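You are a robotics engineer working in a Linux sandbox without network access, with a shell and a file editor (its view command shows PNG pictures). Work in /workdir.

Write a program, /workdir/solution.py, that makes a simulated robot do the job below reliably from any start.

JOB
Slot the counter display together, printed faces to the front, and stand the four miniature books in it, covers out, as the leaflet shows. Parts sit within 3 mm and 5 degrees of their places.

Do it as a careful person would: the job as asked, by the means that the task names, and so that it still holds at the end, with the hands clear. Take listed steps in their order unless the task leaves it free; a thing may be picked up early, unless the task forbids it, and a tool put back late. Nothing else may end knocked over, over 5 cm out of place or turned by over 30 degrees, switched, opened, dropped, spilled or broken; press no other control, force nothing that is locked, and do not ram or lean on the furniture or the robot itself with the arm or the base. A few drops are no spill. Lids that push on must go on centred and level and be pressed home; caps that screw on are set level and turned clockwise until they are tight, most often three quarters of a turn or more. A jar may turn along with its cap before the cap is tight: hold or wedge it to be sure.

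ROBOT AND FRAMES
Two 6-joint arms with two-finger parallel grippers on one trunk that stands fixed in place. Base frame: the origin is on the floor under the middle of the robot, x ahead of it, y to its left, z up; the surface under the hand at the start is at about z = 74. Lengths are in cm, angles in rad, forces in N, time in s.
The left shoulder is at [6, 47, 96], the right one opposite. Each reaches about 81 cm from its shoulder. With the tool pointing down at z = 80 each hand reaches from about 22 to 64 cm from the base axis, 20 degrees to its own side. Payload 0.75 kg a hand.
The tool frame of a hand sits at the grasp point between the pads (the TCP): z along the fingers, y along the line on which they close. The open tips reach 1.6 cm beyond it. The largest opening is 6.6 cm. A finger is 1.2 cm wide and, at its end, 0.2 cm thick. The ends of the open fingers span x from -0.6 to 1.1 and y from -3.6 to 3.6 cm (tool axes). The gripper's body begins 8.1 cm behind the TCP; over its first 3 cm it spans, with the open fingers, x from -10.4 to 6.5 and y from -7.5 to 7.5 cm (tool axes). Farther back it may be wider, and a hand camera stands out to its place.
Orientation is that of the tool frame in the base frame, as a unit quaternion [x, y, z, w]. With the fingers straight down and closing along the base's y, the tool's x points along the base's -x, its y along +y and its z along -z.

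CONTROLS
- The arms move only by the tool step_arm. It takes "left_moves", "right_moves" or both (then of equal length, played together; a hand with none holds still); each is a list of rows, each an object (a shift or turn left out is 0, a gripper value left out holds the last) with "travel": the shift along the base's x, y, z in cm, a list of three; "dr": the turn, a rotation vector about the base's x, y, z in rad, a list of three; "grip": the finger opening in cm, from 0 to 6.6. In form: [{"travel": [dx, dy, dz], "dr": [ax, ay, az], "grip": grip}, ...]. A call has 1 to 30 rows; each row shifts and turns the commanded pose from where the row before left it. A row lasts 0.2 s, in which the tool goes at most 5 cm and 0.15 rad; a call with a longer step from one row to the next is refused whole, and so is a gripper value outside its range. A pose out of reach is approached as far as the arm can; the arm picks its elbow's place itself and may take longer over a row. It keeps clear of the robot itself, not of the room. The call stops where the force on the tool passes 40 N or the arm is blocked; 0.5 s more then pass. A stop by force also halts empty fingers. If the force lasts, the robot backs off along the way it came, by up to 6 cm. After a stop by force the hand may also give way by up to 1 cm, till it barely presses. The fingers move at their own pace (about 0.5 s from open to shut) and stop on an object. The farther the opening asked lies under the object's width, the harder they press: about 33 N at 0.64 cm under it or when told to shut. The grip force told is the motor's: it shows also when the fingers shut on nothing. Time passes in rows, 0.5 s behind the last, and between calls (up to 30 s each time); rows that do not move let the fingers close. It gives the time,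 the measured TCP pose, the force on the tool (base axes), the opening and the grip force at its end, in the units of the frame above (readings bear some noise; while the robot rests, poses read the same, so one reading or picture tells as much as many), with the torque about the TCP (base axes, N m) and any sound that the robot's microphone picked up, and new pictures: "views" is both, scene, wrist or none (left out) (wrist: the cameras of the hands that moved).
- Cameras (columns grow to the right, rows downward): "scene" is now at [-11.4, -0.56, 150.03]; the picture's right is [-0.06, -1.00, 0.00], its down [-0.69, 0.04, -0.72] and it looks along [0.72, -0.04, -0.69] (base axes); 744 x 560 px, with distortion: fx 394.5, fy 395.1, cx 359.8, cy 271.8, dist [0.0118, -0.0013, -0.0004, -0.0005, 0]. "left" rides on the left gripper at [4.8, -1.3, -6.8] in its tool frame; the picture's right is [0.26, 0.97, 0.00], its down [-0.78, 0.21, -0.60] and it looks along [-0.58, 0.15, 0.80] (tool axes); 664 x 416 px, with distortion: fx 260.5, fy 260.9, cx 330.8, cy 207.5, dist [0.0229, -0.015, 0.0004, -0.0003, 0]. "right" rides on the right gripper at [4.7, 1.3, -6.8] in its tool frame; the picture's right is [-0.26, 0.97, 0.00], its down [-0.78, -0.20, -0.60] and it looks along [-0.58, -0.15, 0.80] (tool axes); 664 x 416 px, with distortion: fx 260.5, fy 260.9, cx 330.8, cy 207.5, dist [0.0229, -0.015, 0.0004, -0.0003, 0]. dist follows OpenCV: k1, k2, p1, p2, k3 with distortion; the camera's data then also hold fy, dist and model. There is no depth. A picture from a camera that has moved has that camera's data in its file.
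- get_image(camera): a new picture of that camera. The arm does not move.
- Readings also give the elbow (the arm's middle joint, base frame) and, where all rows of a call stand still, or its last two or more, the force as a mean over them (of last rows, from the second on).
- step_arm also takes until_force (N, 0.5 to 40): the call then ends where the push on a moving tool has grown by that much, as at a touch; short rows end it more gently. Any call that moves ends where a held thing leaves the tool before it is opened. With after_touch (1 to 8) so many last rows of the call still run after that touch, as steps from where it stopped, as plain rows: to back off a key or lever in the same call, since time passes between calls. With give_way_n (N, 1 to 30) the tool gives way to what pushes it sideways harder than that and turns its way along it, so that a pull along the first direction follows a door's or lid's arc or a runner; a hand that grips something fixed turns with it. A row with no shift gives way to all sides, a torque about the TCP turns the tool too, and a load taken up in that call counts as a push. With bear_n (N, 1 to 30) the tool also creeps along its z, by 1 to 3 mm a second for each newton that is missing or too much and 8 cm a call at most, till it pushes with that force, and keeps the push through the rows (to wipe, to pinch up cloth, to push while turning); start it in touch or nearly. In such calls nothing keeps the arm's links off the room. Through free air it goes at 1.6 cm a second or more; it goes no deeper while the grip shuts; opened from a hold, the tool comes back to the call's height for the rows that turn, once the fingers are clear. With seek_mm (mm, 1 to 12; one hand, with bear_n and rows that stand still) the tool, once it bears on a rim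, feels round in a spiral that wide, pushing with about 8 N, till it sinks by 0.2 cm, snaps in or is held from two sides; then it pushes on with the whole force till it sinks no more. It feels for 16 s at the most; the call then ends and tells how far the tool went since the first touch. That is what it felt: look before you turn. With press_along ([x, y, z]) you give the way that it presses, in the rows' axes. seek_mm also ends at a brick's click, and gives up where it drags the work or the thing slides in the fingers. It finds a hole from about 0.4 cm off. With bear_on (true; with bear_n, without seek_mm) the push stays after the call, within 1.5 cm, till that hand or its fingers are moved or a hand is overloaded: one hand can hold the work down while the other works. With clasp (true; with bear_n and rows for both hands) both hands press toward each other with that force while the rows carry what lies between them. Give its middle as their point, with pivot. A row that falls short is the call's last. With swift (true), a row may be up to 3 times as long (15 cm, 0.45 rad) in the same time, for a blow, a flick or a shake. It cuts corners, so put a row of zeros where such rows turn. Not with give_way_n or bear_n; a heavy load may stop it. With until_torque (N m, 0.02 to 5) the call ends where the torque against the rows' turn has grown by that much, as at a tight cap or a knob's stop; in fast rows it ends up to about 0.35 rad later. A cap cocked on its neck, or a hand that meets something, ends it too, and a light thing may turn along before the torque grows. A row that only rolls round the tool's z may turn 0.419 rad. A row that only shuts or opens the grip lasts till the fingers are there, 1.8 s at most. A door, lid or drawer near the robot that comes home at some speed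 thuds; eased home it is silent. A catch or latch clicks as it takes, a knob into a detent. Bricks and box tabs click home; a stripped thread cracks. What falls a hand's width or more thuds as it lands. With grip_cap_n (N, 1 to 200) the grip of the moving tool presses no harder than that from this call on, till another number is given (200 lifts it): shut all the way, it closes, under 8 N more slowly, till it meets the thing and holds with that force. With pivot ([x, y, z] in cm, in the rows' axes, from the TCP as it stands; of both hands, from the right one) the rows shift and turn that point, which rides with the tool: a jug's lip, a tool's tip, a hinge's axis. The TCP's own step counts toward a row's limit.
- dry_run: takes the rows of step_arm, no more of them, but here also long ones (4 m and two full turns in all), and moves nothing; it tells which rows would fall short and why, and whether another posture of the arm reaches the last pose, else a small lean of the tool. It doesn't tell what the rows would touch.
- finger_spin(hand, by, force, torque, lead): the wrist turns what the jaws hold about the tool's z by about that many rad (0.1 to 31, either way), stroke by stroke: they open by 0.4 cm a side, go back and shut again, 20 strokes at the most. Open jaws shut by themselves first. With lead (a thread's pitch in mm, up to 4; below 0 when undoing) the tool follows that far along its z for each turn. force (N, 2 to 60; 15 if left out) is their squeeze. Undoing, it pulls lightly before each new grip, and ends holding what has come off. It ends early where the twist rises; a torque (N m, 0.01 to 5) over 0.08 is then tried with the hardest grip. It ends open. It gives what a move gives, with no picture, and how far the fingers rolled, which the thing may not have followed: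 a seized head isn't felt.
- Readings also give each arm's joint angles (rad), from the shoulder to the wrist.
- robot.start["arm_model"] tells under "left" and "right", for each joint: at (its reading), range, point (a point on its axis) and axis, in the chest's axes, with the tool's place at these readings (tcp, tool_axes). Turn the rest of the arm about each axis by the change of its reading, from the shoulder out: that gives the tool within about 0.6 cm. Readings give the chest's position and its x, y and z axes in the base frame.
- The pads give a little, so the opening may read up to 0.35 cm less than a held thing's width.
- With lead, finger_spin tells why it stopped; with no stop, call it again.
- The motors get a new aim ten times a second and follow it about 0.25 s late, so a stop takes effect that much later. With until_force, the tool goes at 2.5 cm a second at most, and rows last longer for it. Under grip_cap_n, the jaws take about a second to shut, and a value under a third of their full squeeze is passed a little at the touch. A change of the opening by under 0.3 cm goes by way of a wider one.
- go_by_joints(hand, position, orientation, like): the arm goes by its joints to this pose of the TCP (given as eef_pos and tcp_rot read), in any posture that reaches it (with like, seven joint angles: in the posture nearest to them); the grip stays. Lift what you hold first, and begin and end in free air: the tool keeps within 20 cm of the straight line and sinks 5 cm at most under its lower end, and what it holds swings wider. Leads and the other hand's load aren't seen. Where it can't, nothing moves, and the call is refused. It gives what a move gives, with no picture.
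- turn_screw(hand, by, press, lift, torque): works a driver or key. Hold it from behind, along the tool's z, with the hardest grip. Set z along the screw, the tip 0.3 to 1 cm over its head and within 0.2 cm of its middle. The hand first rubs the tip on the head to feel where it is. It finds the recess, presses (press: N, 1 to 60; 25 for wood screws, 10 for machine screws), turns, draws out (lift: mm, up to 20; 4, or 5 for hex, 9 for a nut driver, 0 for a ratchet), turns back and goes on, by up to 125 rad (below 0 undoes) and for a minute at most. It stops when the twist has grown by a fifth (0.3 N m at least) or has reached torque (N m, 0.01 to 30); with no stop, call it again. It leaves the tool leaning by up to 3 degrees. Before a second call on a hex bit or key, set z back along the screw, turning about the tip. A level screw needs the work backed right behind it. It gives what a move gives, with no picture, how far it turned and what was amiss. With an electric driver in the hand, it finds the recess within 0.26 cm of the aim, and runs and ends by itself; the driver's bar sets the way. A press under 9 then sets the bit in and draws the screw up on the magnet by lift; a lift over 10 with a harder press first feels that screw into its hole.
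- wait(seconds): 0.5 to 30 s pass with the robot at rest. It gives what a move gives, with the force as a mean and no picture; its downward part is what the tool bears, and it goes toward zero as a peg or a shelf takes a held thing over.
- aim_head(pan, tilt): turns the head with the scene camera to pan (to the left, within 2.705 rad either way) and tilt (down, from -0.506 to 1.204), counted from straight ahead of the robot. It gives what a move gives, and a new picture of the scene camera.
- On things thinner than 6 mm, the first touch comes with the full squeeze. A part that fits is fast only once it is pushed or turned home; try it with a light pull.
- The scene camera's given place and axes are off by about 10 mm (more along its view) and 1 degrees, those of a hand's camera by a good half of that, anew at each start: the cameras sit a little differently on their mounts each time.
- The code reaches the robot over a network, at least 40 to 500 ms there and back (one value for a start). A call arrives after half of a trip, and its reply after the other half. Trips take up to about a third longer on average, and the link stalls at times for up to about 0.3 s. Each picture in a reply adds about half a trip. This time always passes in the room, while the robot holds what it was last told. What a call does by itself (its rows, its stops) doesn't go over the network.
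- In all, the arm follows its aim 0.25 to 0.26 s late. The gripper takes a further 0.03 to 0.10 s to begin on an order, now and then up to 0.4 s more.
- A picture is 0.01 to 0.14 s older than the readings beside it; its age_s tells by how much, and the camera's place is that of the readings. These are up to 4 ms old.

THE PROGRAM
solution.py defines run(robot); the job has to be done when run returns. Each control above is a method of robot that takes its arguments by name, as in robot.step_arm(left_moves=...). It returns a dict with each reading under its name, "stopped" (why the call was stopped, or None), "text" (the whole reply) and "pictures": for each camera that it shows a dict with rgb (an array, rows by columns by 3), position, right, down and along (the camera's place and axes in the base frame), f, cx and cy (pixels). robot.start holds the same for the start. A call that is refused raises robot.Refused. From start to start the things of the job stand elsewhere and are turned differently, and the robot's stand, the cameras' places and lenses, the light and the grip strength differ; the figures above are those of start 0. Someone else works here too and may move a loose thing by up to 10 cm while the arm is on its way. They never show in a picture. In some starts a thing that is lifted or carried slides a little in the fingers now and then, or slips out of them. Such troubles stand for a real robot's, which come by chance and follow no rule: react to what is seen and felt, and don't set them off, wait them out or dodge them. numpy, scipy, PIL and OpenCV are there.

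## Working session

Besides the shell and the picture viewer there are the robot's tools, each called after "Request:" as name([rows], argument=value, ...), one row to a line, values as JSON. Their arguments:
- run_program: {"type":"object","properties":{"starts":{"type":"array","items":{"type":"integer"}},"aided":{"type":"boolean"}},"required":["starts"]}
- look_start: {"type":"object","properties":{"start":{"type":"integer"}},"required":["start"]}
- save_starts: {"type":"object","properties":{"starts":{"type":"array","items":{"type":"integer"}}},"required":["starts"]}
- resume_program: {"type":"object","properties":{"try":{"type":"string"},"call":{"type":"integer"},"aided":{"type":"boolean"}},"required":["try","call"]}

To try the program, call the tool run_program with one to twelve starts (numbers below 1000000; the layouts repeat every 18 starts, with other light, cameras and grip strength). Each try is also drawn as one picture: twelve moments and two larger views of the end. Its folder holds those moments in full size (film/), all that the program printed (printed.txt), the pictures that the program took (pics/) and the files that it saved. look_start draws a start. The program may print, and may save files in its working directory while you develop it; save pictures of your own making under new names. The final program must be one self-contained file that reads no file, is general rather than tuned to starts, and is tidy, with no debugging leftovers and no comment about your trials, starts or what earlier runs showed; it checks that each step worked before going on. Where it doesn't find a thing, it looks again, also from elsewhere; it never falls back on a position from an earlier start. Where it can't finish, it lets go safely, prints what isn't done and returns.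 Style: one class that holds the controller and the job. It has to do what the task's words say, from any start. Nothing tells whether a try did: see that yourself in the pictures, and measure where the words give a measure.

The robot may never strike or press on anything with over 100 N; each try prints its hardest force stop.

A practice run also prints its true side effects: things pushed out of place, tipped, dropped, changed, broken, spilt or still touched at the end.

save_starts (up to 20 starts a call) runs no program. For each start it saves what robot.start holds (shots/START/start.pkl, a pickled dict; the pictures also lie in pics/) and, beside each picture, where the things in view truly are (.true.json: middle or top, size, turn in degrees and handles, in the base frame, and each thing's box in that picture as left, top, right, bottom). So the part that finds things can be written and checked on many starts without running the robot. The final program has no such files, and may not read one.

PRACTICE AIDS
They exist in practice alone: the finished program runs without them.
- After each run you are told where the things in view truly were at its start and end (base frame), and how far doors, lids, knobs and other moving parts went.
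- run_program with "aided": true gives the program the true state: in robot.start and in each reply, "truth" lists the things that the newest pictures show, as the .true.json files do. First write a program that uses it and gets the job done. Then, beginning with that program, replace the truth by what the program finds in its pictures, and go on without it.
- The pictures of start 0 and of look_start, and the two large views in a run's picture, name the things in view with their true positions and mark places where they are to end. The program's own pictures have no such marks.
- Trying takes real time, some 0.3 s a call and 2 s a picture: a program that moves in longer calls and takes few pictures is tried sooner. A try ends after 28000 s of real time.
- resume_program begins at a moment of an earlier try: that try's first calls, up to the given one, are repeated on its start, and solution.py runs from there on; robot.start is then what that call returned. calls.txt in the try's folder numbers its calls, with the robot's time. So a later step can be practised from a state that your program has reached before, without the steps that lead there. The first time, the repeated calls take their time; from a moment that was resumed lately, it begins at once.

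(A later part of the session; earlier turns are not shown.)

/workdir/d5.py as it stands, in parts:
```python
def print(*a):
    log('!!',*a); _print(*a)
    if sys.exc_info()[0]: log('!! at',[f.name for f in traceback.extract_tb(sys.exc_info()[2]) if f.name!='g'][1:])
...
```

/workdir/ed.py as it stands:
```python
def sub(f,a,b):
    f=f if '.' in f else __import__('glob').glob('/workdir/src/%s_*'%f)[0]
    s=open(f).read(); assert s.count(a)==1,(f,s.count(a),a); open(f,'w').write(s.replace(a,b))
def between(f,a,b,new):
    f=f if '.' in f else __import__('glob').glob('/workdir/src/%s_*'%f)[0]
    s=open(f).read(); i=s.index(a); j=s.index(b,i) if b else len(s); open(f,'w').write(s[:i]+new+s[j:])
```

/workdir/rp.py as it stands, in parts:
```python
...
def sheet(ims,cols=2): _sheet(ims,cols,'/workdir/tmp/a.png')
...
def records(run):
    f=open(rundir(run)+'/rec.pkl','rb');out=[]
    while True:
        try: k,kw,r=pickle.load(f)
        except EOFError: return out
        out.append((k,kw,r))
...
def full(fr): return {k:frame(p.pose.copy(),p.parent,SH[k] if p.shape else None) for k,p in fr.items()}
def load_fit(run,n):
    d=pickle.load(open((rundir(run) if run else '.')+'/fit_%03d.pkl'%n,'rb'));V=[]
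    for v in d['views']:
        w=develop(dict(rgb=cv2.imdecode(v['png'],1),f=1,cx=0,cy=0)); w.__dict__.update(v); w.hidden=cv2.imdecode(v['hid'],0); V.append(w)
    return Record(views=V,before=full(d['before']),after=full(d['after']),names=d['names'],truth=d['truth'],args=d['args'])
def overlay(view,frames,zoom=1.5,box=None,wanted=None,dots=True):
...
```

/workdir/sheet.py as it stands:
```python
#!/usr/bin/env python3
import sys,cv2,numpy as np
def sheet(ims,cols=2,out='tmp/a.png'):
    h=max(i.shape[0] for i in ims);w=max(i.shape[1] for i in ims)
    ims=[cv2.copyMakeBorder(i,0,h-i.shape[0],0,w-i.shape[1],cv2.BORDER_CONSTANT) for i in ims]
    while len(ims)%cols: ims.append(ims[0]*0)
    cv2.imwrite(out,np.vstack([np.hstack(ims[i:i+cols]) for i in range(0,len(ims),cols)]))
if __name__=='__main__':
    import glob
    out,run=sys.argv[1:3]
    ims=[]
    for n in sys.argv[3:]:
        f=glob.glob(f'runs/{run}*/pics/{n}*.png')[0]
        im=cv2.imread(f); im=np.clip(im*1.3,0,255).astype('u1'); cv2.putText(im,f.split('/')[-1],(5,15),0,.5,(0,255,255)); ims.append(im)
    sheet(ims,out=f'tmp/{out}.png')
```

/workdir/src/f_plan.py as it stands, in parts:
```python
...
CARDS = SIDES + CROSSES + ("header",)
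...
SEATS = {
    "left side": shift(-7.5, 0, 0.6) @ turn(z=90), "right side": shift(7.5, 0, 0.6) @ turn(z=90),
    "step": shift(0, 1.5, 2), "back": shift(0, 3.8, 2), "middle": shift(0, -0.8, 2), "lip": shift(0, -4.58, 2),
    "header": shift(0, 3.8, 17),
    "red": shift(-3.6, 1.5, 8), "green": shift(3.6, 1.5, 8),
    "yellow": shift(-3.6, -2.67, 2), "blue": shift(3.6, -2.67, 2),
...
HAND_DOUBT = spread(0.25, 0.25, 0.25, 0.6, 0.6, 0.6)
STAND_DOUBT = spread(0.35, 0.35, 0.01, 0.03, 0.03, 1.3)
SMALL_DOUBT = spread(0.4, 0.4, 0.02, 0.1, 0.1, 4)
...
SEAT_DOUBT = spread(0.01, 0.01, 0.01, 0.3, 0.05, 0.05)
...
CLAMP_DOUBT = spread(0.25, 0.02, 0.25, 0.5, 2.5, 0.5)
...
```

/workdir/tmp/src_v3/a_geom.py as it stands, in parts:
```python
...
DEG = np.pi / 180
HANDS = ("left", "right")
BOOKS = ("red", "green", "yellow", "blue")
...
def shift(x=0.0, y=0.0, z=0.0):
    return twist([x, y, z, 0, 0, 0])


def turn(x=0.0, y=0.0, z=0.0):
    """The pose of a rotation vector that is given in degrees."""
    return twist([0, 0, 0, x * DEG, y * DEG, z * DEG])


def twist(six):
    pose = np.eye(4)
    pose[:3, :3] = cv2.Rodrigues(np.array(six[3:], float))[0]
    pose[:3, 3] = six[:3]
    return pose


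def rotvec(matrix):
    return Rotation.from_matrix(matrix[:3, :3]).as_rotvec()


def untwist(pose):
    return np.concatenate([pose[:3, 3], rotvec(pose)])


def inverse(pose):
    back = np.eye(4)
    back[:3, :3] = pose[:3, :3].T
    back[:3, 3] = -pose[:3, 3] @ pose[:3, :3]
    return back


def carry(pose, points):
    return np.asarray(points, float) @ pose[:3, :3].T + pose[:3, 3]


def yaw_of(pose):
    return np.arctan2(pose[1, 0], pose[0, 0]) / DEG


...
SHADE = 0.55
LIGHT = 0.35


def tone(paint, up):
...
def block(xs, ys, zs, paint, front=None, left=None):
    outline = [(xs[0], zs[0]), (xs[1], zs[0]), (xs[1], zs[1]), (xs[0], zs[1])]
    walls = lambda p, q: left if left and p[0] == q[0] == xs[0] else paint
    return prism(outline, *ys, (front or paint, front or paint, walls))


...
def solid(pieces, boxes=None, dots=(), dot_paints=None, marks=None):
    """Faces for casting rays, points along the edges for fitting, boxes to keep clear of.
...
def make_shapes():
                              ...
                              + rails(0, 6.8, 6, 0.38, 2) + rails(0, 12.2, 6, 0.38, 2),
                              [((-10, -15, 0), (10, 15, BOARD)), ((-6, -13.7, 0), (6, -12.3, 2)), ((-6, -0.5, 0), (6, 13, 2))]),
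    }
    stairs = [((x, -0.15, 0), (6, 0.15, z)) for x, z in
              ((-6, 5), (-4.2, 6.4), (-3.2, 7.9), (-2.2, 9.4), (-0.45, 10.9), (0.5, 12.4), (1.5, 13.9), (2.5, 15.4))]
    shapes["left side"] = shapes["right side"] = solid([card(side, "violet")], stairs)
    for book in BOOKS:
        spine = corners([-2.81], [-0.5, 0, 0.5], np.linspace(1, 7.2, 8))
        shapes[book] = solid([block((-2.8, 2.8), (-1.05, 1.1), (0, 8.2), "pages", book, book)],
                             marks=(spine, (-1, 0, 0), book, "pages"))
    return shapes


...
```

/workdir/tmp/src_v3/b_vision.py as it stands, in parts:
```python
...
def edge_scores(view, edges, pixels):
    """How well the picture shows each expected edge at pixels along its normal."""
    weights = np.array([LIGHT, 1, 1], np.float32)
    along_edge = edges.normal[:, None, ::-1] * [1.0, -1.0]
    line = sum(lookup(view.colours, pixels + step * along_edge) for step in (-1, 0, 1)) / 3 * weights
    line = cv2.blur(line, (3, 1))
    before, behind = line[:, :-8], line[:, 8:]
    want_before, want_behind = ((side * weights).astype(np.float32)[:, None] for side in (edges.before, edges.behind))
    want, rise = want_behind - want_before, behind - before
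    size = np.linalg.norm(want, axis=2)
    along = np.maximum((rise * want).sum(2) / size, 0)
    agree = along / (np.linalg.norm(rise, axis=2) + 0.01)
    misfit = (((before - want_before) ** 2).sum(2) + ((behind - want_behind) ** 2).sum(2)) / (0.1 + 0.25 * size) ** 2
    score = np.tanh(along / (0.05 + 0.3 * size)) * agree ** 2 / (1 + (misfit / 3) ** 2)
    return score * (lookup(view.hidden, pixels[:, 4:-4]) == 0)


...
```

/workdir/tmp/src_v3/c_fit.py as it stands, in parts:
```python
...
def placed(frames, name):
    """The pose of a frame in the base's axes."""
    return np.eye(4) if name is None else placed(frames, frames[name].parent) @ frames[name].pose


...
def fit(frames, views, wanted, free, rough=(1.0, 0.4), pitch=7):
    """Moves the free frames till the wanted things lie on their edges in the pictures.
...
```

View /workdir/tmp/a.png

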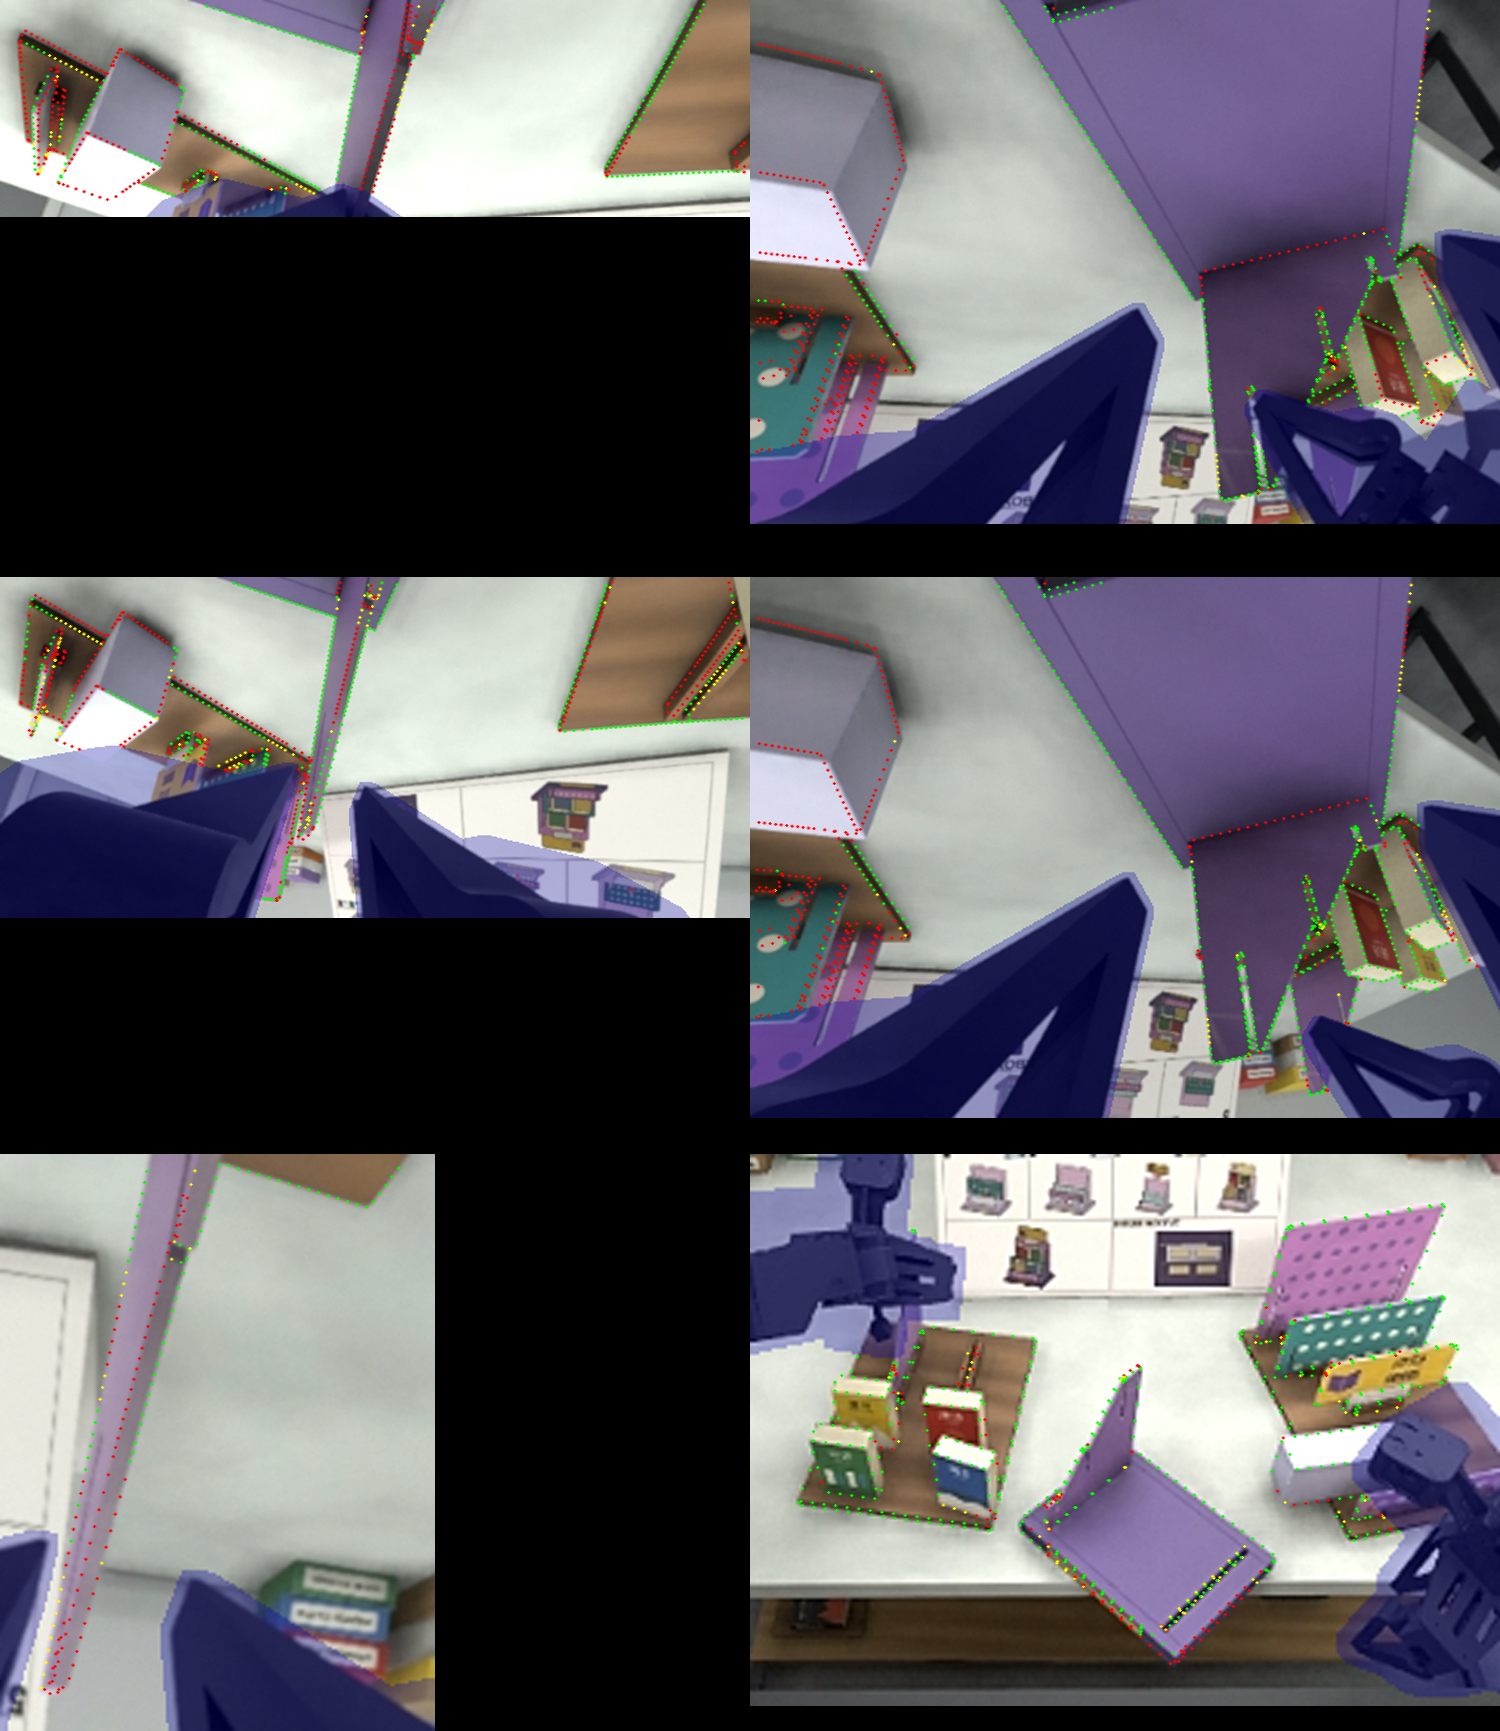

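```bash
cd /workdir && W=170 ./lg2 021_start22 "fit#13" | head -22; head -3 runs/022_start22/calls.txt; python3 - <<'E'
exec(open('/workdir/rp.py').read().split("if __name__")[0])
for run in ('021_start22','022_start22'):
  last=None
  for i,(k,kw,r) in enumerate(records(run)[:130]):
    t=[tuple(x['centre'])+(x['tilt'],) for x in r.get('truth') or [] if x['name']=='side panel']
    if t and t!=last and 60<=i+(88 if run[2]=='2' else 0)<120: print(run,i,k,r.get('time'),t); last=t
E
```

```text
[66 139s] fit#13 left+scene right side 125/0.37 moved [-.08 -.04 0 0 0 .1] err [.36 -.07 -.01] .1 .9s
[67 146s] THRUST l miss [-.18 .09 .08] rot [-.6 -.2 -.6]
[68 147s] gap left .0 -> .2
[73 158s] fit#14 left+right right side 206/0.62 moved [.01 .03 -.29 .32 -.16 .41] err [.31 -.06 .12] .6 .7s
[74 162s] stroke l miss [.01 -.04 -.05] rot [.1 -.1 -.2]
[76 162s] fit#15 left+right right side 209/0.50 moved [-.1 .07 .05 .23 .21 -.48] err [.3 .03 .05] -1.0 .7s
[76 162s] LINED right side ends [-.05 .06 1.86] [-.06 -.07 1.83] lean .3 mid [-.04 -.05 1.85] true [-.01 0 1.8] yaw 0 tilt 1 Fz .7
[77 167s] THRUST l miss [.21 -.08 .65] rot [.2 -.5 -.4]
[78 170s] wiggle .25 [.07 0 .45] [.07 .02 .47]
[80 170s] fit#16 left+right right side 195/0.56 moved [-.11 -.08 .14 -.66 .74 -.25] err [.3 .01 .11] -.5 .8s
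[80 170s] PUSHED to .80 right side ends [-.02 -.06 .67] [-.02 -.11 .54] lean -.6 mid [.06 0 .61] true [.06 .08 .5] yaw 0 tilt 1 Fz 1.1
[81 174s] THRUST l miss [.06 -.12 .15] rot [.1 -.3 -.2]
[83 174s] fit#17 left+right right side 195/0.57 moved [-.03 0 .05 .13 .14 .3] err [.26 -.05 .11] -.1 .8s
[83 174s] PUSHED to -.10 right side ends [-.03 -.12 .09] [-.03 -.13 .12] lean .2 mid [-.05 -.15 .11] true [-.08 -.07 .] yaw 0 tilt 0 Fz 4.1
[85 177s] gap left 2.2 -> 2.23
[88 179s] fit#18 left+right right side 227/0.72 moved [0 .01 -.06 -1.78 .03 .1] err [.31 .01 .12] .0 .8s
[88 179s] FREE fault .12 right side ends [-.01 -.09 .1] [-.01 -.1 .15] lean -1.5 mid [-.05 .11 .12] true [-.01 .14 .] yaw 0 tilt 2 Fz -2.0
[88 179s] == checkpoint right side
[89 186s] TAKE step cost 1.0 tilt 0
[92 190s] fit#19 right+scene step 97/0.92 moved [-.01 -.08 0 . .01 -.11] err [.34 -.33 -.] -.1 1.0s
[93 194s] stroke r miss [.11 .11 -.17] rot [-.2 .4 -.1]
[95 194s] fit#20 right+scene step 112/0.83 moved [.03 -.02 0 0 .02 .1] err [.35 -.29 -.01] -.0 1.1s
1 1.5 s aim_head
2 3.3 s step_arm
3 4.7 s step_arm
021_start22 60 step_arm 132.1 [(59.8, 14.6, 82.5, 3), (41.5, -5.0, 82.3, 0)]
021_start22 68 step_arm 146.7 [(59.8, 14.5, 82.5, 3), (41.5, -5.0, 82.3, 0)]
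021_start22 69 step_arm 148.6 [(60.0, 14.5, 85.0, 3), (41.5, -5.0, 82.3, 0)]
021_start22 70 step_arm 156.6 [(31.9, -10.9, 89.2, 9), (41.5, -5.0, 82.3, 0)]
021_start22 71 step_arm 158.2 [(31.1, -15.5, 85.3, 1), (41.5, -5.0, 82.3, 0)]
021_start22 72 get_image None [(31.0, -15.5, 85.3, 1), (41.5, -5.0, 82.3, 0)]
021_start22 73 get_image None [(31.0, -15.5, 85.2, 1), (41.5, -5.0, 82.3, 0)]
021_start22 74 step_arm 162.0 [(30.7, -15.4, 84.1, 0), (41.5, -5.0, 82.3, 0)]
021_start22 76 get_image None [(30.7, -15.4, 84.1, 1), (41.5, -5.0, 82.3, 0)]
021_start22 77 step_arm 167.1 [(30.8, -15.5, 83.7, 1), (41.5, -5.0, 82.3, 0)]
021_start22 78 step_arm 170.3 [(30.8, -15.4, 82.8, 1), (41.5, -5.0, 82.3, 0)]
021_start22 81 step_arm 173.7 [(30.7, -15.4, 82.3, 0), (41.5, -5.0, 82.3, 0)]
021_start22 84 step_arm 175.9 [(30.7, -15.5, 82.3, 0), (41.5, -5.0, 82.3, 0)]
021_start22 85 step_arm 176.9 [(30.9, -15.3, 82.3, 2), (41.5, -5.0, 82.3, 0)]
021_start22 108 step_arm 231.1 [(30.9, -15.3, 82.3, 2), (41.8, -4.8, 82.3, 3)]
021_start22 112 step_arm 238.4 [(30.9, -15.3, 82.3, 2), (41.5, -5.0, 82.3, 0)]
021_start22 113 step_arm 240.9 [(30.9, -15.3, 82.3, 2), (41.6, -4.9, 82.3, 1)]
021_start22 115 step_arm 245.7 [(30.9, -15.3, 82.3, 2), (41.6, -5.0, 82.3, 0)]
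021_start22 118 step_arm 249.4 [(30.9, -15.3, 82.3, 2), (41.6, -5.1, 82.3, 0)]
021_start22 119 step_arm 252.0 [(30.9, -15.3, 82.3, 2), (41.6, -5.1, 82.4, 1)]
022_start22 0 start 177.8 [(30.3, -15.1, 83.0, 8), (47.6, 0.7, 75.7, 95)]
022_start22 21 step_arm 229.3 [(30.2, -15.2, 83.0, 7), (47.6, 0.7, 75.7, 95)]
022_start22 24 step_arm 232.1 [(30.9, -15.0, 83.2, 5), (47.6, 0.7, 75.7, 95)]
022_start22 25 step_arm 233.9 [(30.4, -14.9, 83.0, 7), (47.6, 0.8, 75.7, 95)]
```

```bash
cd /workdir && ./sm 022; W=175 ./lg2 022_start22 "TAKE red" | grep -E "FREE|!!|TAKE|fit.* blue|RECOVER" | sed -E 's/ends .* lean/lean/; s/left side [0-9/.]+//' | head -50
```

```text
== runs/022_start22

  resumed /workdir/runs/021_start22/ck_088_right-side_179.1.pkl step@270(.40) step@318(.17) back@604(.37) back@638(.34) back@672(.30) back@699(.31) back@734(.32) 
  Trouble: the back does not stay in its place 
  at [assemble, fit_in, fit_in] middle@823(.11) lip@899(.11) header@967(.46) header@1009(.22) red@1094(.10) yellow@1159(.20) red@1197(.16) green@1267(.42) green@1316(.30) yellow@1379(.18) 
  Trouble: the blue is not where it was 
  at [assemble, fit_in, fit_in, thread, push, push, expect] blue@1466(.03) green@1519(.22) left side [.22 8.27 -6.2] yaw -160 tilt 90 right side [-.01 -.14 .] tilt 1 step [-.31 .05 .] yaw 1 back [.22 -.12 .2] yaw 1 tilt 1 middle [.09 -.12 .2] yaw 1 tilt 1 lip [.08 -.09 .2] tilt 1 header [.43 -.19 .1] yaw 1 tilt 1 red [.11 -.08 -.] yaw 1 green [.12 .33 -.] yellow [-.03 -.08 -.] blue [.05 -.02 -.] 
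  The display is assembled and the books are in it. 

[546 1027s] TAKE red cost .0 tilt 35
[583 1094s] FREE fault .10 red lean -.0 mid [-.05 .07 -.04] true [.11 .07 -.] yaw 1 tilt 0 Fz -1.1
[584 1099s] TAKE yellow cost .8 tilt 35
[617 1159s] FREE fault .20 yellow lean .0 mid [-.14 -.12 -.09] true [-.03 -.08 -.] yaw 1 tilt 0 Fz -1.0
[618 1166s] TAKE red cost .3 tilt 35
[640 1197s] FREE fault .16 red lean .1 mid [-.04 -.14 -.08] true [.04 -.15 -.] yaw 1 tilt 0 Fz -.9
[641 1201s] TAKE green cost 1.2 tilt 35
[678 1267s] FREE fault .42 green lean .0 mid [.05 -.42 -.02] true [.2 -.44 -.] yaw 0 tilt 0 Fz -.8
[678 1267s] TAKE green cost 1.6 tilt 35
[704 1316s] FREE fault .30 green lean -.0 mid [-.02 .3 -.01] true [.12 .33 -.] yaw 0 tilt 0 Fz -.1
[705 1321s] TAKE yellow cost 1.9 tilt 35
[736 1379s] FREE fault .18 yellow lean .0 mid [-.14 -.09 -.07] true [-.03 -.08 -.] yaw 0 tilt 0 Fz -1.3
[737 1386s] TAKE blue cost 1.9 tilt 35
[740 1388s] fit#173 left+scene blue 82/0.67 moved [-.05 .2 -.02 .02 -.01 -1.36] err [.5 -.08 -.03] -.8 1.1s
[743 1392s] fit#174 left+scene blue 95/0.83 moved [0 -.03 -.02 .03 .02 .03] err [.47 -.07 -.04] -.8 1.2s
[749 1406s] fit#175 left+right blue 144/0.54 plinth 138/0.42  right side 139/0.40 moved [-.03 -.02 -.12 .64 -.83 .18] err [.25 -.03 .03] -1.0 1.8s
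[752 1412s] fit#176 left+right blue 119/0.39 plinth 129/0.47  right side 142/0.39 red 60/0.49 moved [.03 .06 0 .47 -.1 .07] err [.41 -.16 -.02] -1.0 1.5s
[755 1417s] fit#177 left+right blue 119/0.36 plinth 147/0.46 middle 134/0.48  right side 160/0.43 moved [. 0 . 0 . .] err [.38 -.03 -.06] -.3 1.5s
[755 1417s] fit#178 left+right blue 120/0.35 plinth 147/0.45 middle 134/0.48  right side 160/0.44 moved [. 0 . 0 . .] err [.38 -.03 -.06] -.3 1.9s
!! Trouble: the blue is not where it was
!! at ['assemble', 'fit_in', 'fit_in', 'thread', 'push', 'push', 'expect']
[755 1417s] RECOVER
[765 1436s] fit#180 left+right blue 140/0.60 plinth 191/0.39  moved [.09 -.04 .02 -.67 .02 .3] err [.4 -.08 -.01] -.3 1.6s
[768 1441s] fit#181 left+right blue 131/0.39 plinth 177/0.41 lip 164/0.45  right side 127/0.43 moved [-.04 -.11 -.01 .08 -.07 .15] err [.32 -.06 .06] -.2 1.5s
[771 1447s] fit#182 left+right blue 125/0.38 plinth 189/0.40 lip 188/0.49  right side 142/0.42 moved [.1 .01 .03 .03 -.07 -.04] err [.36 -.04 .04] -.1 1.5s
[776 1455s] fit#183 left+right blue 78/0.61 plinth 196/0.40  right side 150/0.48 moved [-.01 0 -.08 -.24 -.12 -.26] err [.37 -.09 .08] -.4 1.4s
[779 1460s] fit#184 left+right blue 74/0.63 plinth 186/0.40  right side 157/0.49 moved [0 .1 .09 .2 -.12 -.22] err [.28 -.1 .04] -.5 1.2s
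[784 1466s] fit#185 left+right blue 88/0.71 plinth 205/0.41  moved [-.1 -.12 0 .02 -.02 .7] err [.36 -.07 .01] .4 1.8s
[784 1466s] FREE fault .03 blue lean .0 mid [-.02 -.02 .] true [.05 -.02 -.] yaw 0 tilt 0 Fz -1.2
[785 1472s] TAKE green cost 3.1 tilt 35
[804 1503s] fit#190 left+right green 125/0.42 plinth 119/0.48 lip 63/0.44  right side 134/0.43 yellow 70/0.35 blue 33/0.47 moved [-.02 0 -.01 .09 .07 -.07] er
[815 1519s] FREE fault .22 green lean .0 mid [.01 .22 -.01] true [.12 .33 -.] yaw 0 tilt 0 Fz -.5
!! The display is assembled and the books are in it.
```

```bash
cd /workdir && W=150 ./lg2 022_start22 "641 1201s" | sed -E 's/ends .* lean/lean/; s/(fit#[0-9]+) left.right ([a-z]+ [0-9/.]+).*moved/\1 \2 moved/; s/ err .*//' | sed -n 10,62p; python3 rp.py 022_start22 177
```

```text
[653 1223s] fit#151 green 134/0.60 moved [-.05 .16 -.14 .6 -.91 -.03]
[654 1228s] stroke l miss [. -.14 -.3] rot [-.3 .1 .3]
[655 1231s] stroke l miss [.07 .01 -.09] rot [.2 .4 -.1]
[657 1231s] fit#152 green 122/0.43 moved [0 -.09 -.02 -.46 .21 .04]
[657 1231s] LINED green lean -.3 mid [.13 -.05 3.14] true [.27 -.09 3.2] yaw 0 tilt 2 Fz .3
[658 1237s] THRUST l miss [.06 .06 .26] rot [0 .4 -.3]
[659 1240s] wiggle .25 [-.1 .04 1.88] [-.1 .02 1.84]
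[661 1240s] fit#153 green 119/0.43 moved [.03 .09 .02 .31 -.16 .17]
[661 1240s] PUSHED to 2.20 green lean .4 mid [-.05 .13 1.88] true [.12 .05 2.] yaw 0 tilt 1 Fz -.7
[662 1245s] stroke l miss [-.05 .06 .04] rot [.4 .3 -.4]
[664 1245s] fit#154 green 93/0.51 moved [-.03 .22 .01 .93 .24 -.1]
[664 1245s] LINED green lean 1.3 mid [-.04 .17 .54] true [.05 -.02 .6] yaw 0 tilt 1 Fz .2
[665 1250s] THRUST l miss [-.01 .09 .07] rot [.2 -.1 .]
[667 1250s] fit#155 green 89/0.54 moved [.01 .06 -.07 .2 .09 .01]
[667 1250s] PUSHED to -.10 green lean .4 mid [.01 .11 -.1] true [.13 -.23 -.] yaw 0 tilt 1 Fz 2.7
[668 1255s] THRUST l miss [-.11 .03 .05] rot [.4 .1 -.]
[670 1255s] fit#156 green 89/0.55 moved [-.02 .04 -.03 .01 .06 -.02]
[670 1255s] PUSHED to -.10 green lean .4 mid [-.12 -.02 -.08] true [.06 -.3 .1] yaw 0 tilt 1 Fz .9
[671 1261s] THRUST l miss [.02 -.03 .04] rot [.3 .5 -.3]
[673 1261s] fit#157 green 87/0.58 moved [-.04 -.03 .03 -.17 -.1 .07]
[673 1261s] PUSHED to -.10 green lean .1 mid [.06 -.14 -.03] true [.2 -.44 .1] yaw 0 tilt 2 Fz .8
[675 1265s] gap left 6.35 -> 6.28
[678 1267s] fit#158 green 94/0.72 moved [-.06 -.34 -.02 .02 -.02 .89]
[678 1267s] FREE fault .42 green lean .0 mid [.05 -.42 -.02] true [.2 -.44 -.] yaw 0 tilt 0 Fz -.8
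[678 1267s] == checkpoint green
[678 1267s] facing green 1.96->1.96 [.25 .01 -.02] .7
[678 1267s] facing yellow 5.94->5.94 [.24 0 -.09] -.2
[678 1267s] facing blue .65->0.65 [.29 -.06 -.01] .5
[678 1267s] TAKE green cost 1.6 tilt 35
[680 1278s] reckon left [. 0 -17. 0 12. 1.]
[682 1278s] fit#159 left+scene green 71/0.79 plinth 98/0.37 middle 70/0.46 left side 26/0.03 moved [-.09 .09 0 -.01 -.01 -.71]
[683 1283s] stroke l miss [-.48 -.08 .41] rot [.2 -1. .4]
[685 1283s] fit#160 left+scene green 71/0.75 plinth 96/0.36 middle 82/0.29 moved [-.05 .06 -.01 -.02 0 .17]
[686 1287s] stroke l miss [-.3 -.04 .02] rot [-.1 -.5 -.2]
[687 1290s] stroke l miss [-.11 .11 -.] rot [-.1 -.1 -.1]
[688 1294s] THRUST l miss [.02 -.04 -.04] rot [.4 -.1 .1]
[689 1295s] gap left .0 -> 5.5
[692 1297s] fit#161 green 81/0.53 moved [.09 
[693 1301s] stroke l miss [.11 -.2 -.01] rot [-.3 0 -.3]
[694 1304s] stroke l miss [-.02 0 -.11] rot [-.2 0 .1]
[696 1304s] fit#162 green 75/0.52 moved [-.03 -.13 .08 -.98 .08 -.02]
[696 1304s] LINED green lean -1.2 mid [-.06 -.03 .46] true [.05 .12 .4] yaw 0 tilt 2 Fz 1.0
[697 1310s] THRUST l miss [.03 -.15 .19] rot [-.1 .4 -.2]
[699 1310s] fit#163 green 73/0.53 moved [-.04 .09 -.07 .48 -.05 .14]
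[699 1310s] PUSHED to -.10 green lean .4 mid [-.02 -.09 .02] true [.12 .05 -.] yaw 0 tilt 3 Fz 3.3
[701 1314s] gap left 6.35 -> 6.31
[704 1316s] fit#164 green 100/0.78 moved [.09 .38 -.01 -.03 -.01 .09]
[704 1316s] FREE fault .30 green lean -.0 mid [-.02 .3 -.01] true [.12 .33 -.] yaw 0 tilt 0 Fz -.1
[704 1316s] == checkpoint green
[704 1316s] facing green 1.96->1.96 [.26 .03 -.01] -.1
[704 1316s] facing yellow 5.94->5.94 [.3 0 -.09] -.3
[704 1316s] facing blue .65->0.65 [.29 -.06 -.01] .5
[705 1321s] TAKE yellow cost 1.9 tilt 35
```

View /workdir/tmp/a.png

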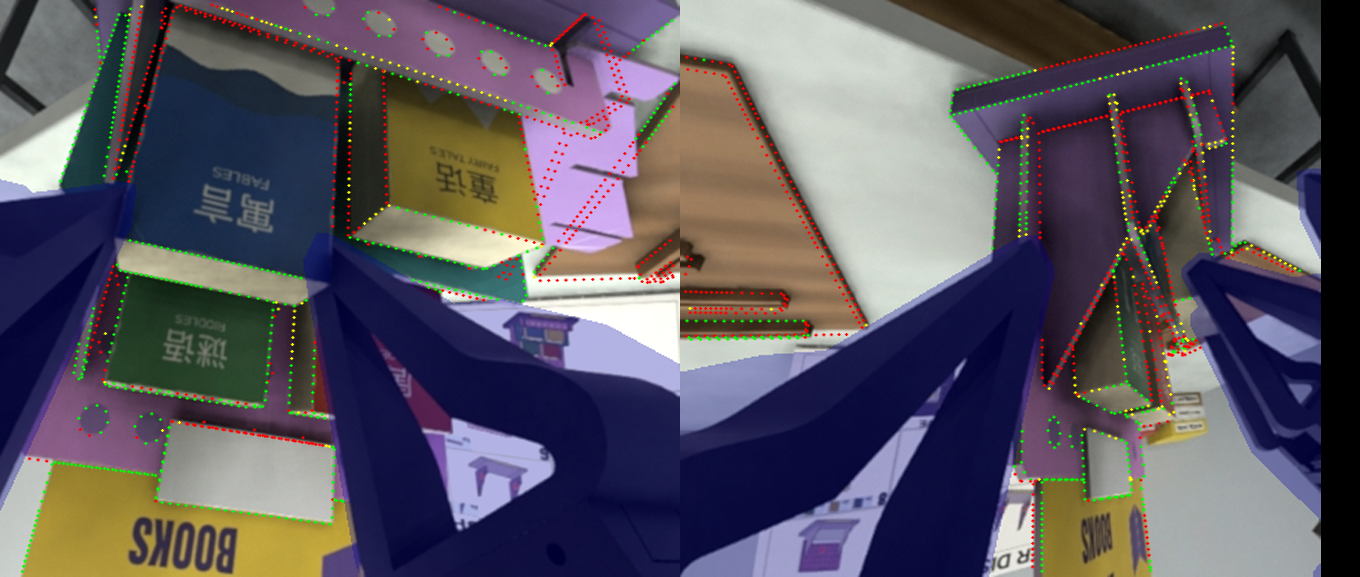

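```bash
cd /workdir && cat > p3.py <<'E'
from ed import *
sub('b','''    misfit = (((before - want_before) ** 2).sum(2) + ((behind - want_behind) ** 2).sum(2)) / (0.1 + 0.25 * size) ** 2
''','''    off = np.array([before - want_before, behind - want_behind])
    off[..., 0] -= SHADOW * np.clip(off[..., 0].mean(0), -1.3 * LIGHT, 0)
    misfit = (off ** 2).sum((0, 3)) / (0.1 + 0.25 * size) ** 2
''')
sub('a','LIGHT = 0.35\n','LIGHT = 0.35\nSHADOW = 0.75\n')
E
python3 p3.py; cat > t19.py <<'E'
exec(open('/workdir/rp.py').read().split("if __name__")[0])
CASES={'021_start18':[(84,.06,-.09),(98,-.21,-.09),(107,.08,-.16),(115,-.01,-.09)],
'021_start19':[(87,.01,-.07),(88,-.05,-.28),(97,-.04,-.11),(116,-.04,-.03)],
'020_start6':[(71,-.21,.06),(87,.21,-.09),(95,.15,-.09)],
'022_start22':[(154,.05,-.02),(155,.13,-.23),(157,.2,-.44),(162,.05,.12),(163,.12,.05)]}
def est(f):
    fr=full(f.before); n=f.names[0]
    free={h:HAND_DOUBT for h in HANDS}
    free['plinth']=STAND_DOUBT
    for k in f.names:
        if k in CARDS: free[k]=SEAT_DOUBT*3
        elif k not in('plinth',n):
            p=fr[k].pose; fr[k].pose=shift(*p[:2,3],SEATS[k][2,3])@turn(z=yaw_of(p))
            if k=='step': fr[k].pose=SEATS[k]
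            free[k]=SMALL_DOUBT*.25
    h=fr['left hold']
    s=untwist(h.pose); s[[1,3,5]]=0; h.pose=twist(s)
    free['left hold']=CLAMP_DOUBT
    r=fit(fr,f.views,f.names,free)
    o=inverse(placed(fr,'plinth')@SEATS[n])@placed(fr,n)
    return carry(o,[0,0,4.1])[:2],rotvec(o)[0]/DEG,r.share[n],r.share['left side'],r.sigma['left hold'][4]/DEG,fr
if __name__=='__main__':
  E=[]
  for run,cs in CASES.items():
    for k,x,y in cs:
        f=load_fit(run,k); res=[]
        for SHADOW in (0,.75,1): res.append(est(f))
        E.append([r[0]-[x,y] for r in res])
        print(run[4:],k,f.names[0],*E[-1],*[np.array([r[i] for r in res]) for i in (1,2,3)],'%.2f'%res[1][4],flush=True)
  E=np.array(E); print('mean',*E.mean(0)); print('rms',*np.sqrt((E**2).mean(0)))
E
time python3 t19.py | sed 's/  */ /g'
```

```text
start18 84 red [0.02 0. ] [0.02 0.01] [0.02 0.01] [0.29 0.33 0.33] [0.73 0.91 0.92] [0.51 0.69 0.73] 0.23
start18 98 green [0.19 0.01] [0.2 0.02] [0.2 0.02] [-0.6 -0.35 -0.33] [0.6 0.65 0.67] [0.53 0.6 0.61] 0.63
start18 107 blue [0.02 0.06] [0.02 0.06] [0.02 0.06] [0.35 0.33 0.33] [0.81 0.9 0.91] [0.69 0.76 0.76] 0.27
start18 115 yellow [0.03 0.03] [0.01 0.04] [0.01 0.04] [0.34 0.35 0.36] [0.92 0.96 0.96] [0.46 0.64 0.66] 0.28
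start19 87 red [-0.06 0.22] [-0.06 0.21] [-0.06 0.2 ] [1.17 1.32 1.28] [0.54 0.69 0.69] [0.43 0.66 0.68] 0.28
start19 88 red [-0.05 0.26] [-0.05 0.22] [-0.05 0.2 ] [0.35 0.38 0.37] [0.63 0.74 0.77] [0.46 0.67 0.69] 0.26
start19 97 blue [0.02 0.15] [0.02 0.15] [0.04 0.07] [0.63 0.66 0.27] [0.71 0.74 0.77] [0.64 0.64 0.64] 0.28
start19 116 green [0.01 0.06] [0.01 0.06] [0.01 0.05] [1.08 1.11 1.11] [0.37 0.68 0.71] [0.58 0.7 0.71] 0.29
start6 71 green [-0.02 -0.01] [-0.04 0.01] [-0.04 0.01] [0.46 0.63 0.64] [0.59 0.85 0.87] [0.79 0.86 0.86] 0.25
start6 87 red [-0.07 0.07] [-0.07 0.11] [-0.08 0.11] [0.25 0.5 0.48] [0.62 0.82 0.82] [0.58 0.73 0.79] 0.26
start6 95 blue [-0.03 0.13] [-0.03 0.13] [-0.04 0.14] [0.18 0.23 0.25] [0.66 0.76 0.78] [0.67 0.73 0.73] 0.28
start22 154 green [-0.06 0.16] [-0.11 0.1 ] [-0.11 0.1 ] [0.79 0.52 0.52] [0.47 0.8 0.82] [0.07 0.08 0.08] 0.33
start22 155 green [-0.1 0.32] [-0.13 0.16] [-0.13 0.16] [ 0.05 -0.5 -0.46] [0.52 0.78 0.8 ] [0.08 0.05 0.05] 0.32
start22 157 green [-0.12 0.29] [-0.15 0.13] [-0.15 0.14] [-0.15 -0.76 -0.74] [0.57 0.74 0.76] [0.06 0.06 0.06] 0.32
start22 162 green [-0.11 -0.16] [-0.1 -0.03] [-0.11 -0.02] [-1.32 0.52 0.59] [0.52 0.63 0.64] [0.08 0.1 0.09] 0.68
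start22 163 green [-0.14 -0.14] [-0.14 -0.13] [-0.14 -0.13] [0.31 0.52 0.54] [0.52 0.6 0.59] [0.07 0.08 0.07] 0.83
mean [-0.03 0.09] [-0.04 0.08] [-0.04 0.07]
rms [0.08 0.16] [0.09 0.12] [0.09 0.11]
real	1m16.739s
user	1m58.779s
sys	0m0.378s
```

```bash
cd /workdir && sed -i 's/SHADOW \* np.clip/np.clip/' src/b_vision.py && sed -i '/^SHADOW = /d' src/a_geom.py && cat > t20.py <<'E'
exec(open('/workdir/t19.py').read().split("if __name__=='__main__':\n  E")[0])
ims=[]
for run,k in (('021_start19',88),('021_start18',115),('020_start6',87)):
    f=load_fit(run,k); fr=est(f)[-1]
    for v in f.views:
        v.rgb=(v.rgb/255)**.6*255/1.3; v.hidden[:]=0
        ims.append(overlay(v,fr,640,'auto',f.names[:1]))
sheet(ims,2)
E
python3 t20.py
```

```text
(no output)
```

View /workdir/tmp/a.png

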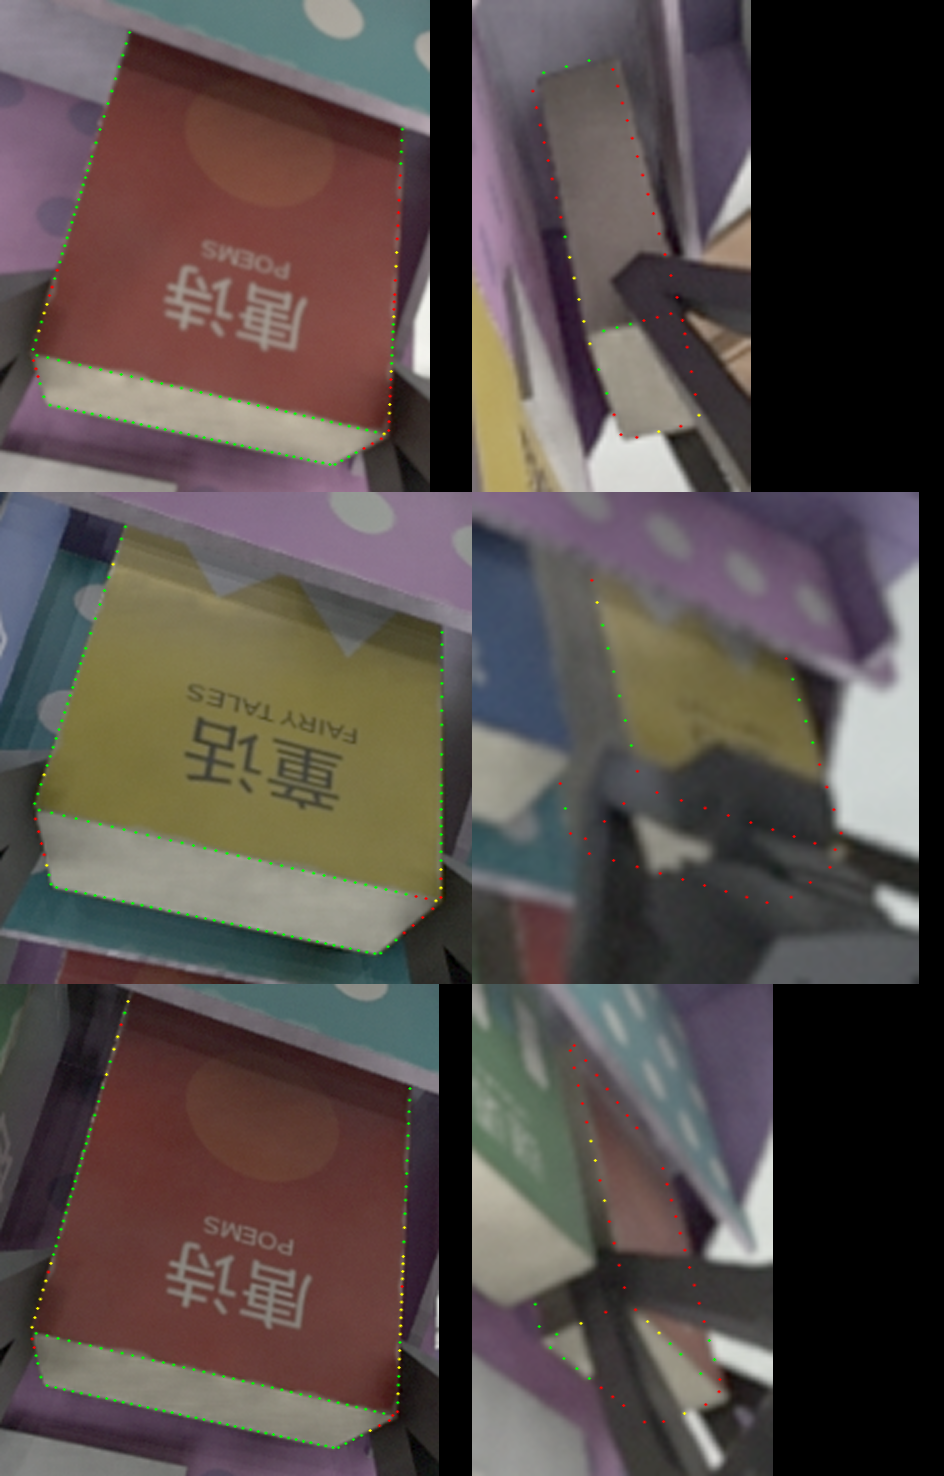

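```bash
cd /workdir && sed -i 's/(-1.05, 1.1)/(-1.1, 1.1)/' src/a_geom.py && cat > t21.py <<'E'
exec(open('/workdir/t19.py').read().split("if __name__=='__main__':\n  E")[0])
E=[]
for run,cs in CASES.items():
    for k,x,y in cs:
        f=load_fit(run,k); res=[]
        for w in (2.8,2.77,2.74):
            for b in BOOKS: SH[b]=solid([block((-w,w),(-1.1+(2.8-w),1.1-(2.8-w)),(2.8-w,8.2-(2.8-w)),'pages',b,b)])
            res.append(est(f))
        E.append([r[0]-[x,y] for r in res])
        print(run[4:],k,f.names[0],*E[-1],*[np.array([r[i] for r in res]) for i in (1,2)],flush=True)
E=np.array(E); print('mean',*E.mean(0)); print('rms',*np.sqrt((E**2).mean(0)))
E
time python3 t21.py | sed 's/  */ /g'
```

```text
start18 84 red [0.02 0.04] [ 0.03 -0.01] [ 0.05 -0.08] [0.2 0.34 0.86] [0.92 0.9 0.79]
start18 98 green [0.21 0.06] [0.19 0.03] [0.17 0.15] [-0.16 -0.39 1.28] [0.62 0.66 0.65]
start18 107 blue [0.02 0.08] [0.03 0.04] [ 0.04 -0.04] [0.14 0.25 0.51] [0.89 0.89 0.86]
start18 115 yellow [0.01 0.08] [0.03 0. ] [ 0.06 -0.08] [0.09 0.17 0.38] [0.96 0.96 0.97]
start19 87 red [-0.08 0.16] [-0.05 0.16] [-0.04 0.06] [0.61 1.18 1.32] [0.74 0.7 0.69]
start19 88 red [-0.05 0.22] [-0.03 0.2 ] [-0.01 0.1 ] [-0.04 0.33 0.54] [0.78 0.78 0.76]
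start19 97 blue [0.04 0.1 ] [0.04 0.08] [0.04 0.03] [-0.01 0.39 0.76] [0.76 0.75 0.69]
start19 116 green [0.01 0.06] [-0.01 0.09] [-0.03 0.14] [0.71 1.21 2.05] [0.72 0.65 0.66]
start6 71 green [-0.03 0.04] [-0.04 -0. ] [-0.03 -0.06] [0.31 0.63 0.98] [0.86 0.85 0.82]
start6 87 red [-0.07 0.1 ] [-0.08 0.13] [-0.07 0.12] [0.04 0.58 0.88] [0.82 0.76 0.75]
start6 95 blue [-0.03 0.17] [-0.02 0.11] [-0.01 0.04] [-0.04 0.18 0.34] [0.79 0.75 0.75]
start22 154 green [-0.08 0.07] [-0.08 0.19] [-0.07 0.15] [-0.01 1.16 1.52] [0.79 0.78 0.74]
start22 155 green [-0.1 0.12] [-0.12 0.2 ] [-0.1 0.24] [-0.96 -0.19 0.61] [0.75 0.76 0.76]
start22 157 green [-0.13 0.13] [-0.12 0.24] [-0.11 0.2 ] [-1.11 -0.08 0.48] [0.74 0.74 0.74]
start22 162 green [-0.1 0.01] [-0.12 0.02] [-0.14 0.11] [0.92 0.96 2.44] [0.65 0.61 0.63]
start22 163 green [-0.12 -0.1 ] [-0.15 -0.07] [-0.17 0.03] [0.61 1.14 2.52] [0.6 0.62 0.61]
mean [-0.03 0.08] [-0.03 0.09] [-0.03 0.07]
rms [0.09 0.11] [0.09 0.12] [0.09 0.12]
real	1m13.990s
user	1m56.189s
sys	0m0.265s
```

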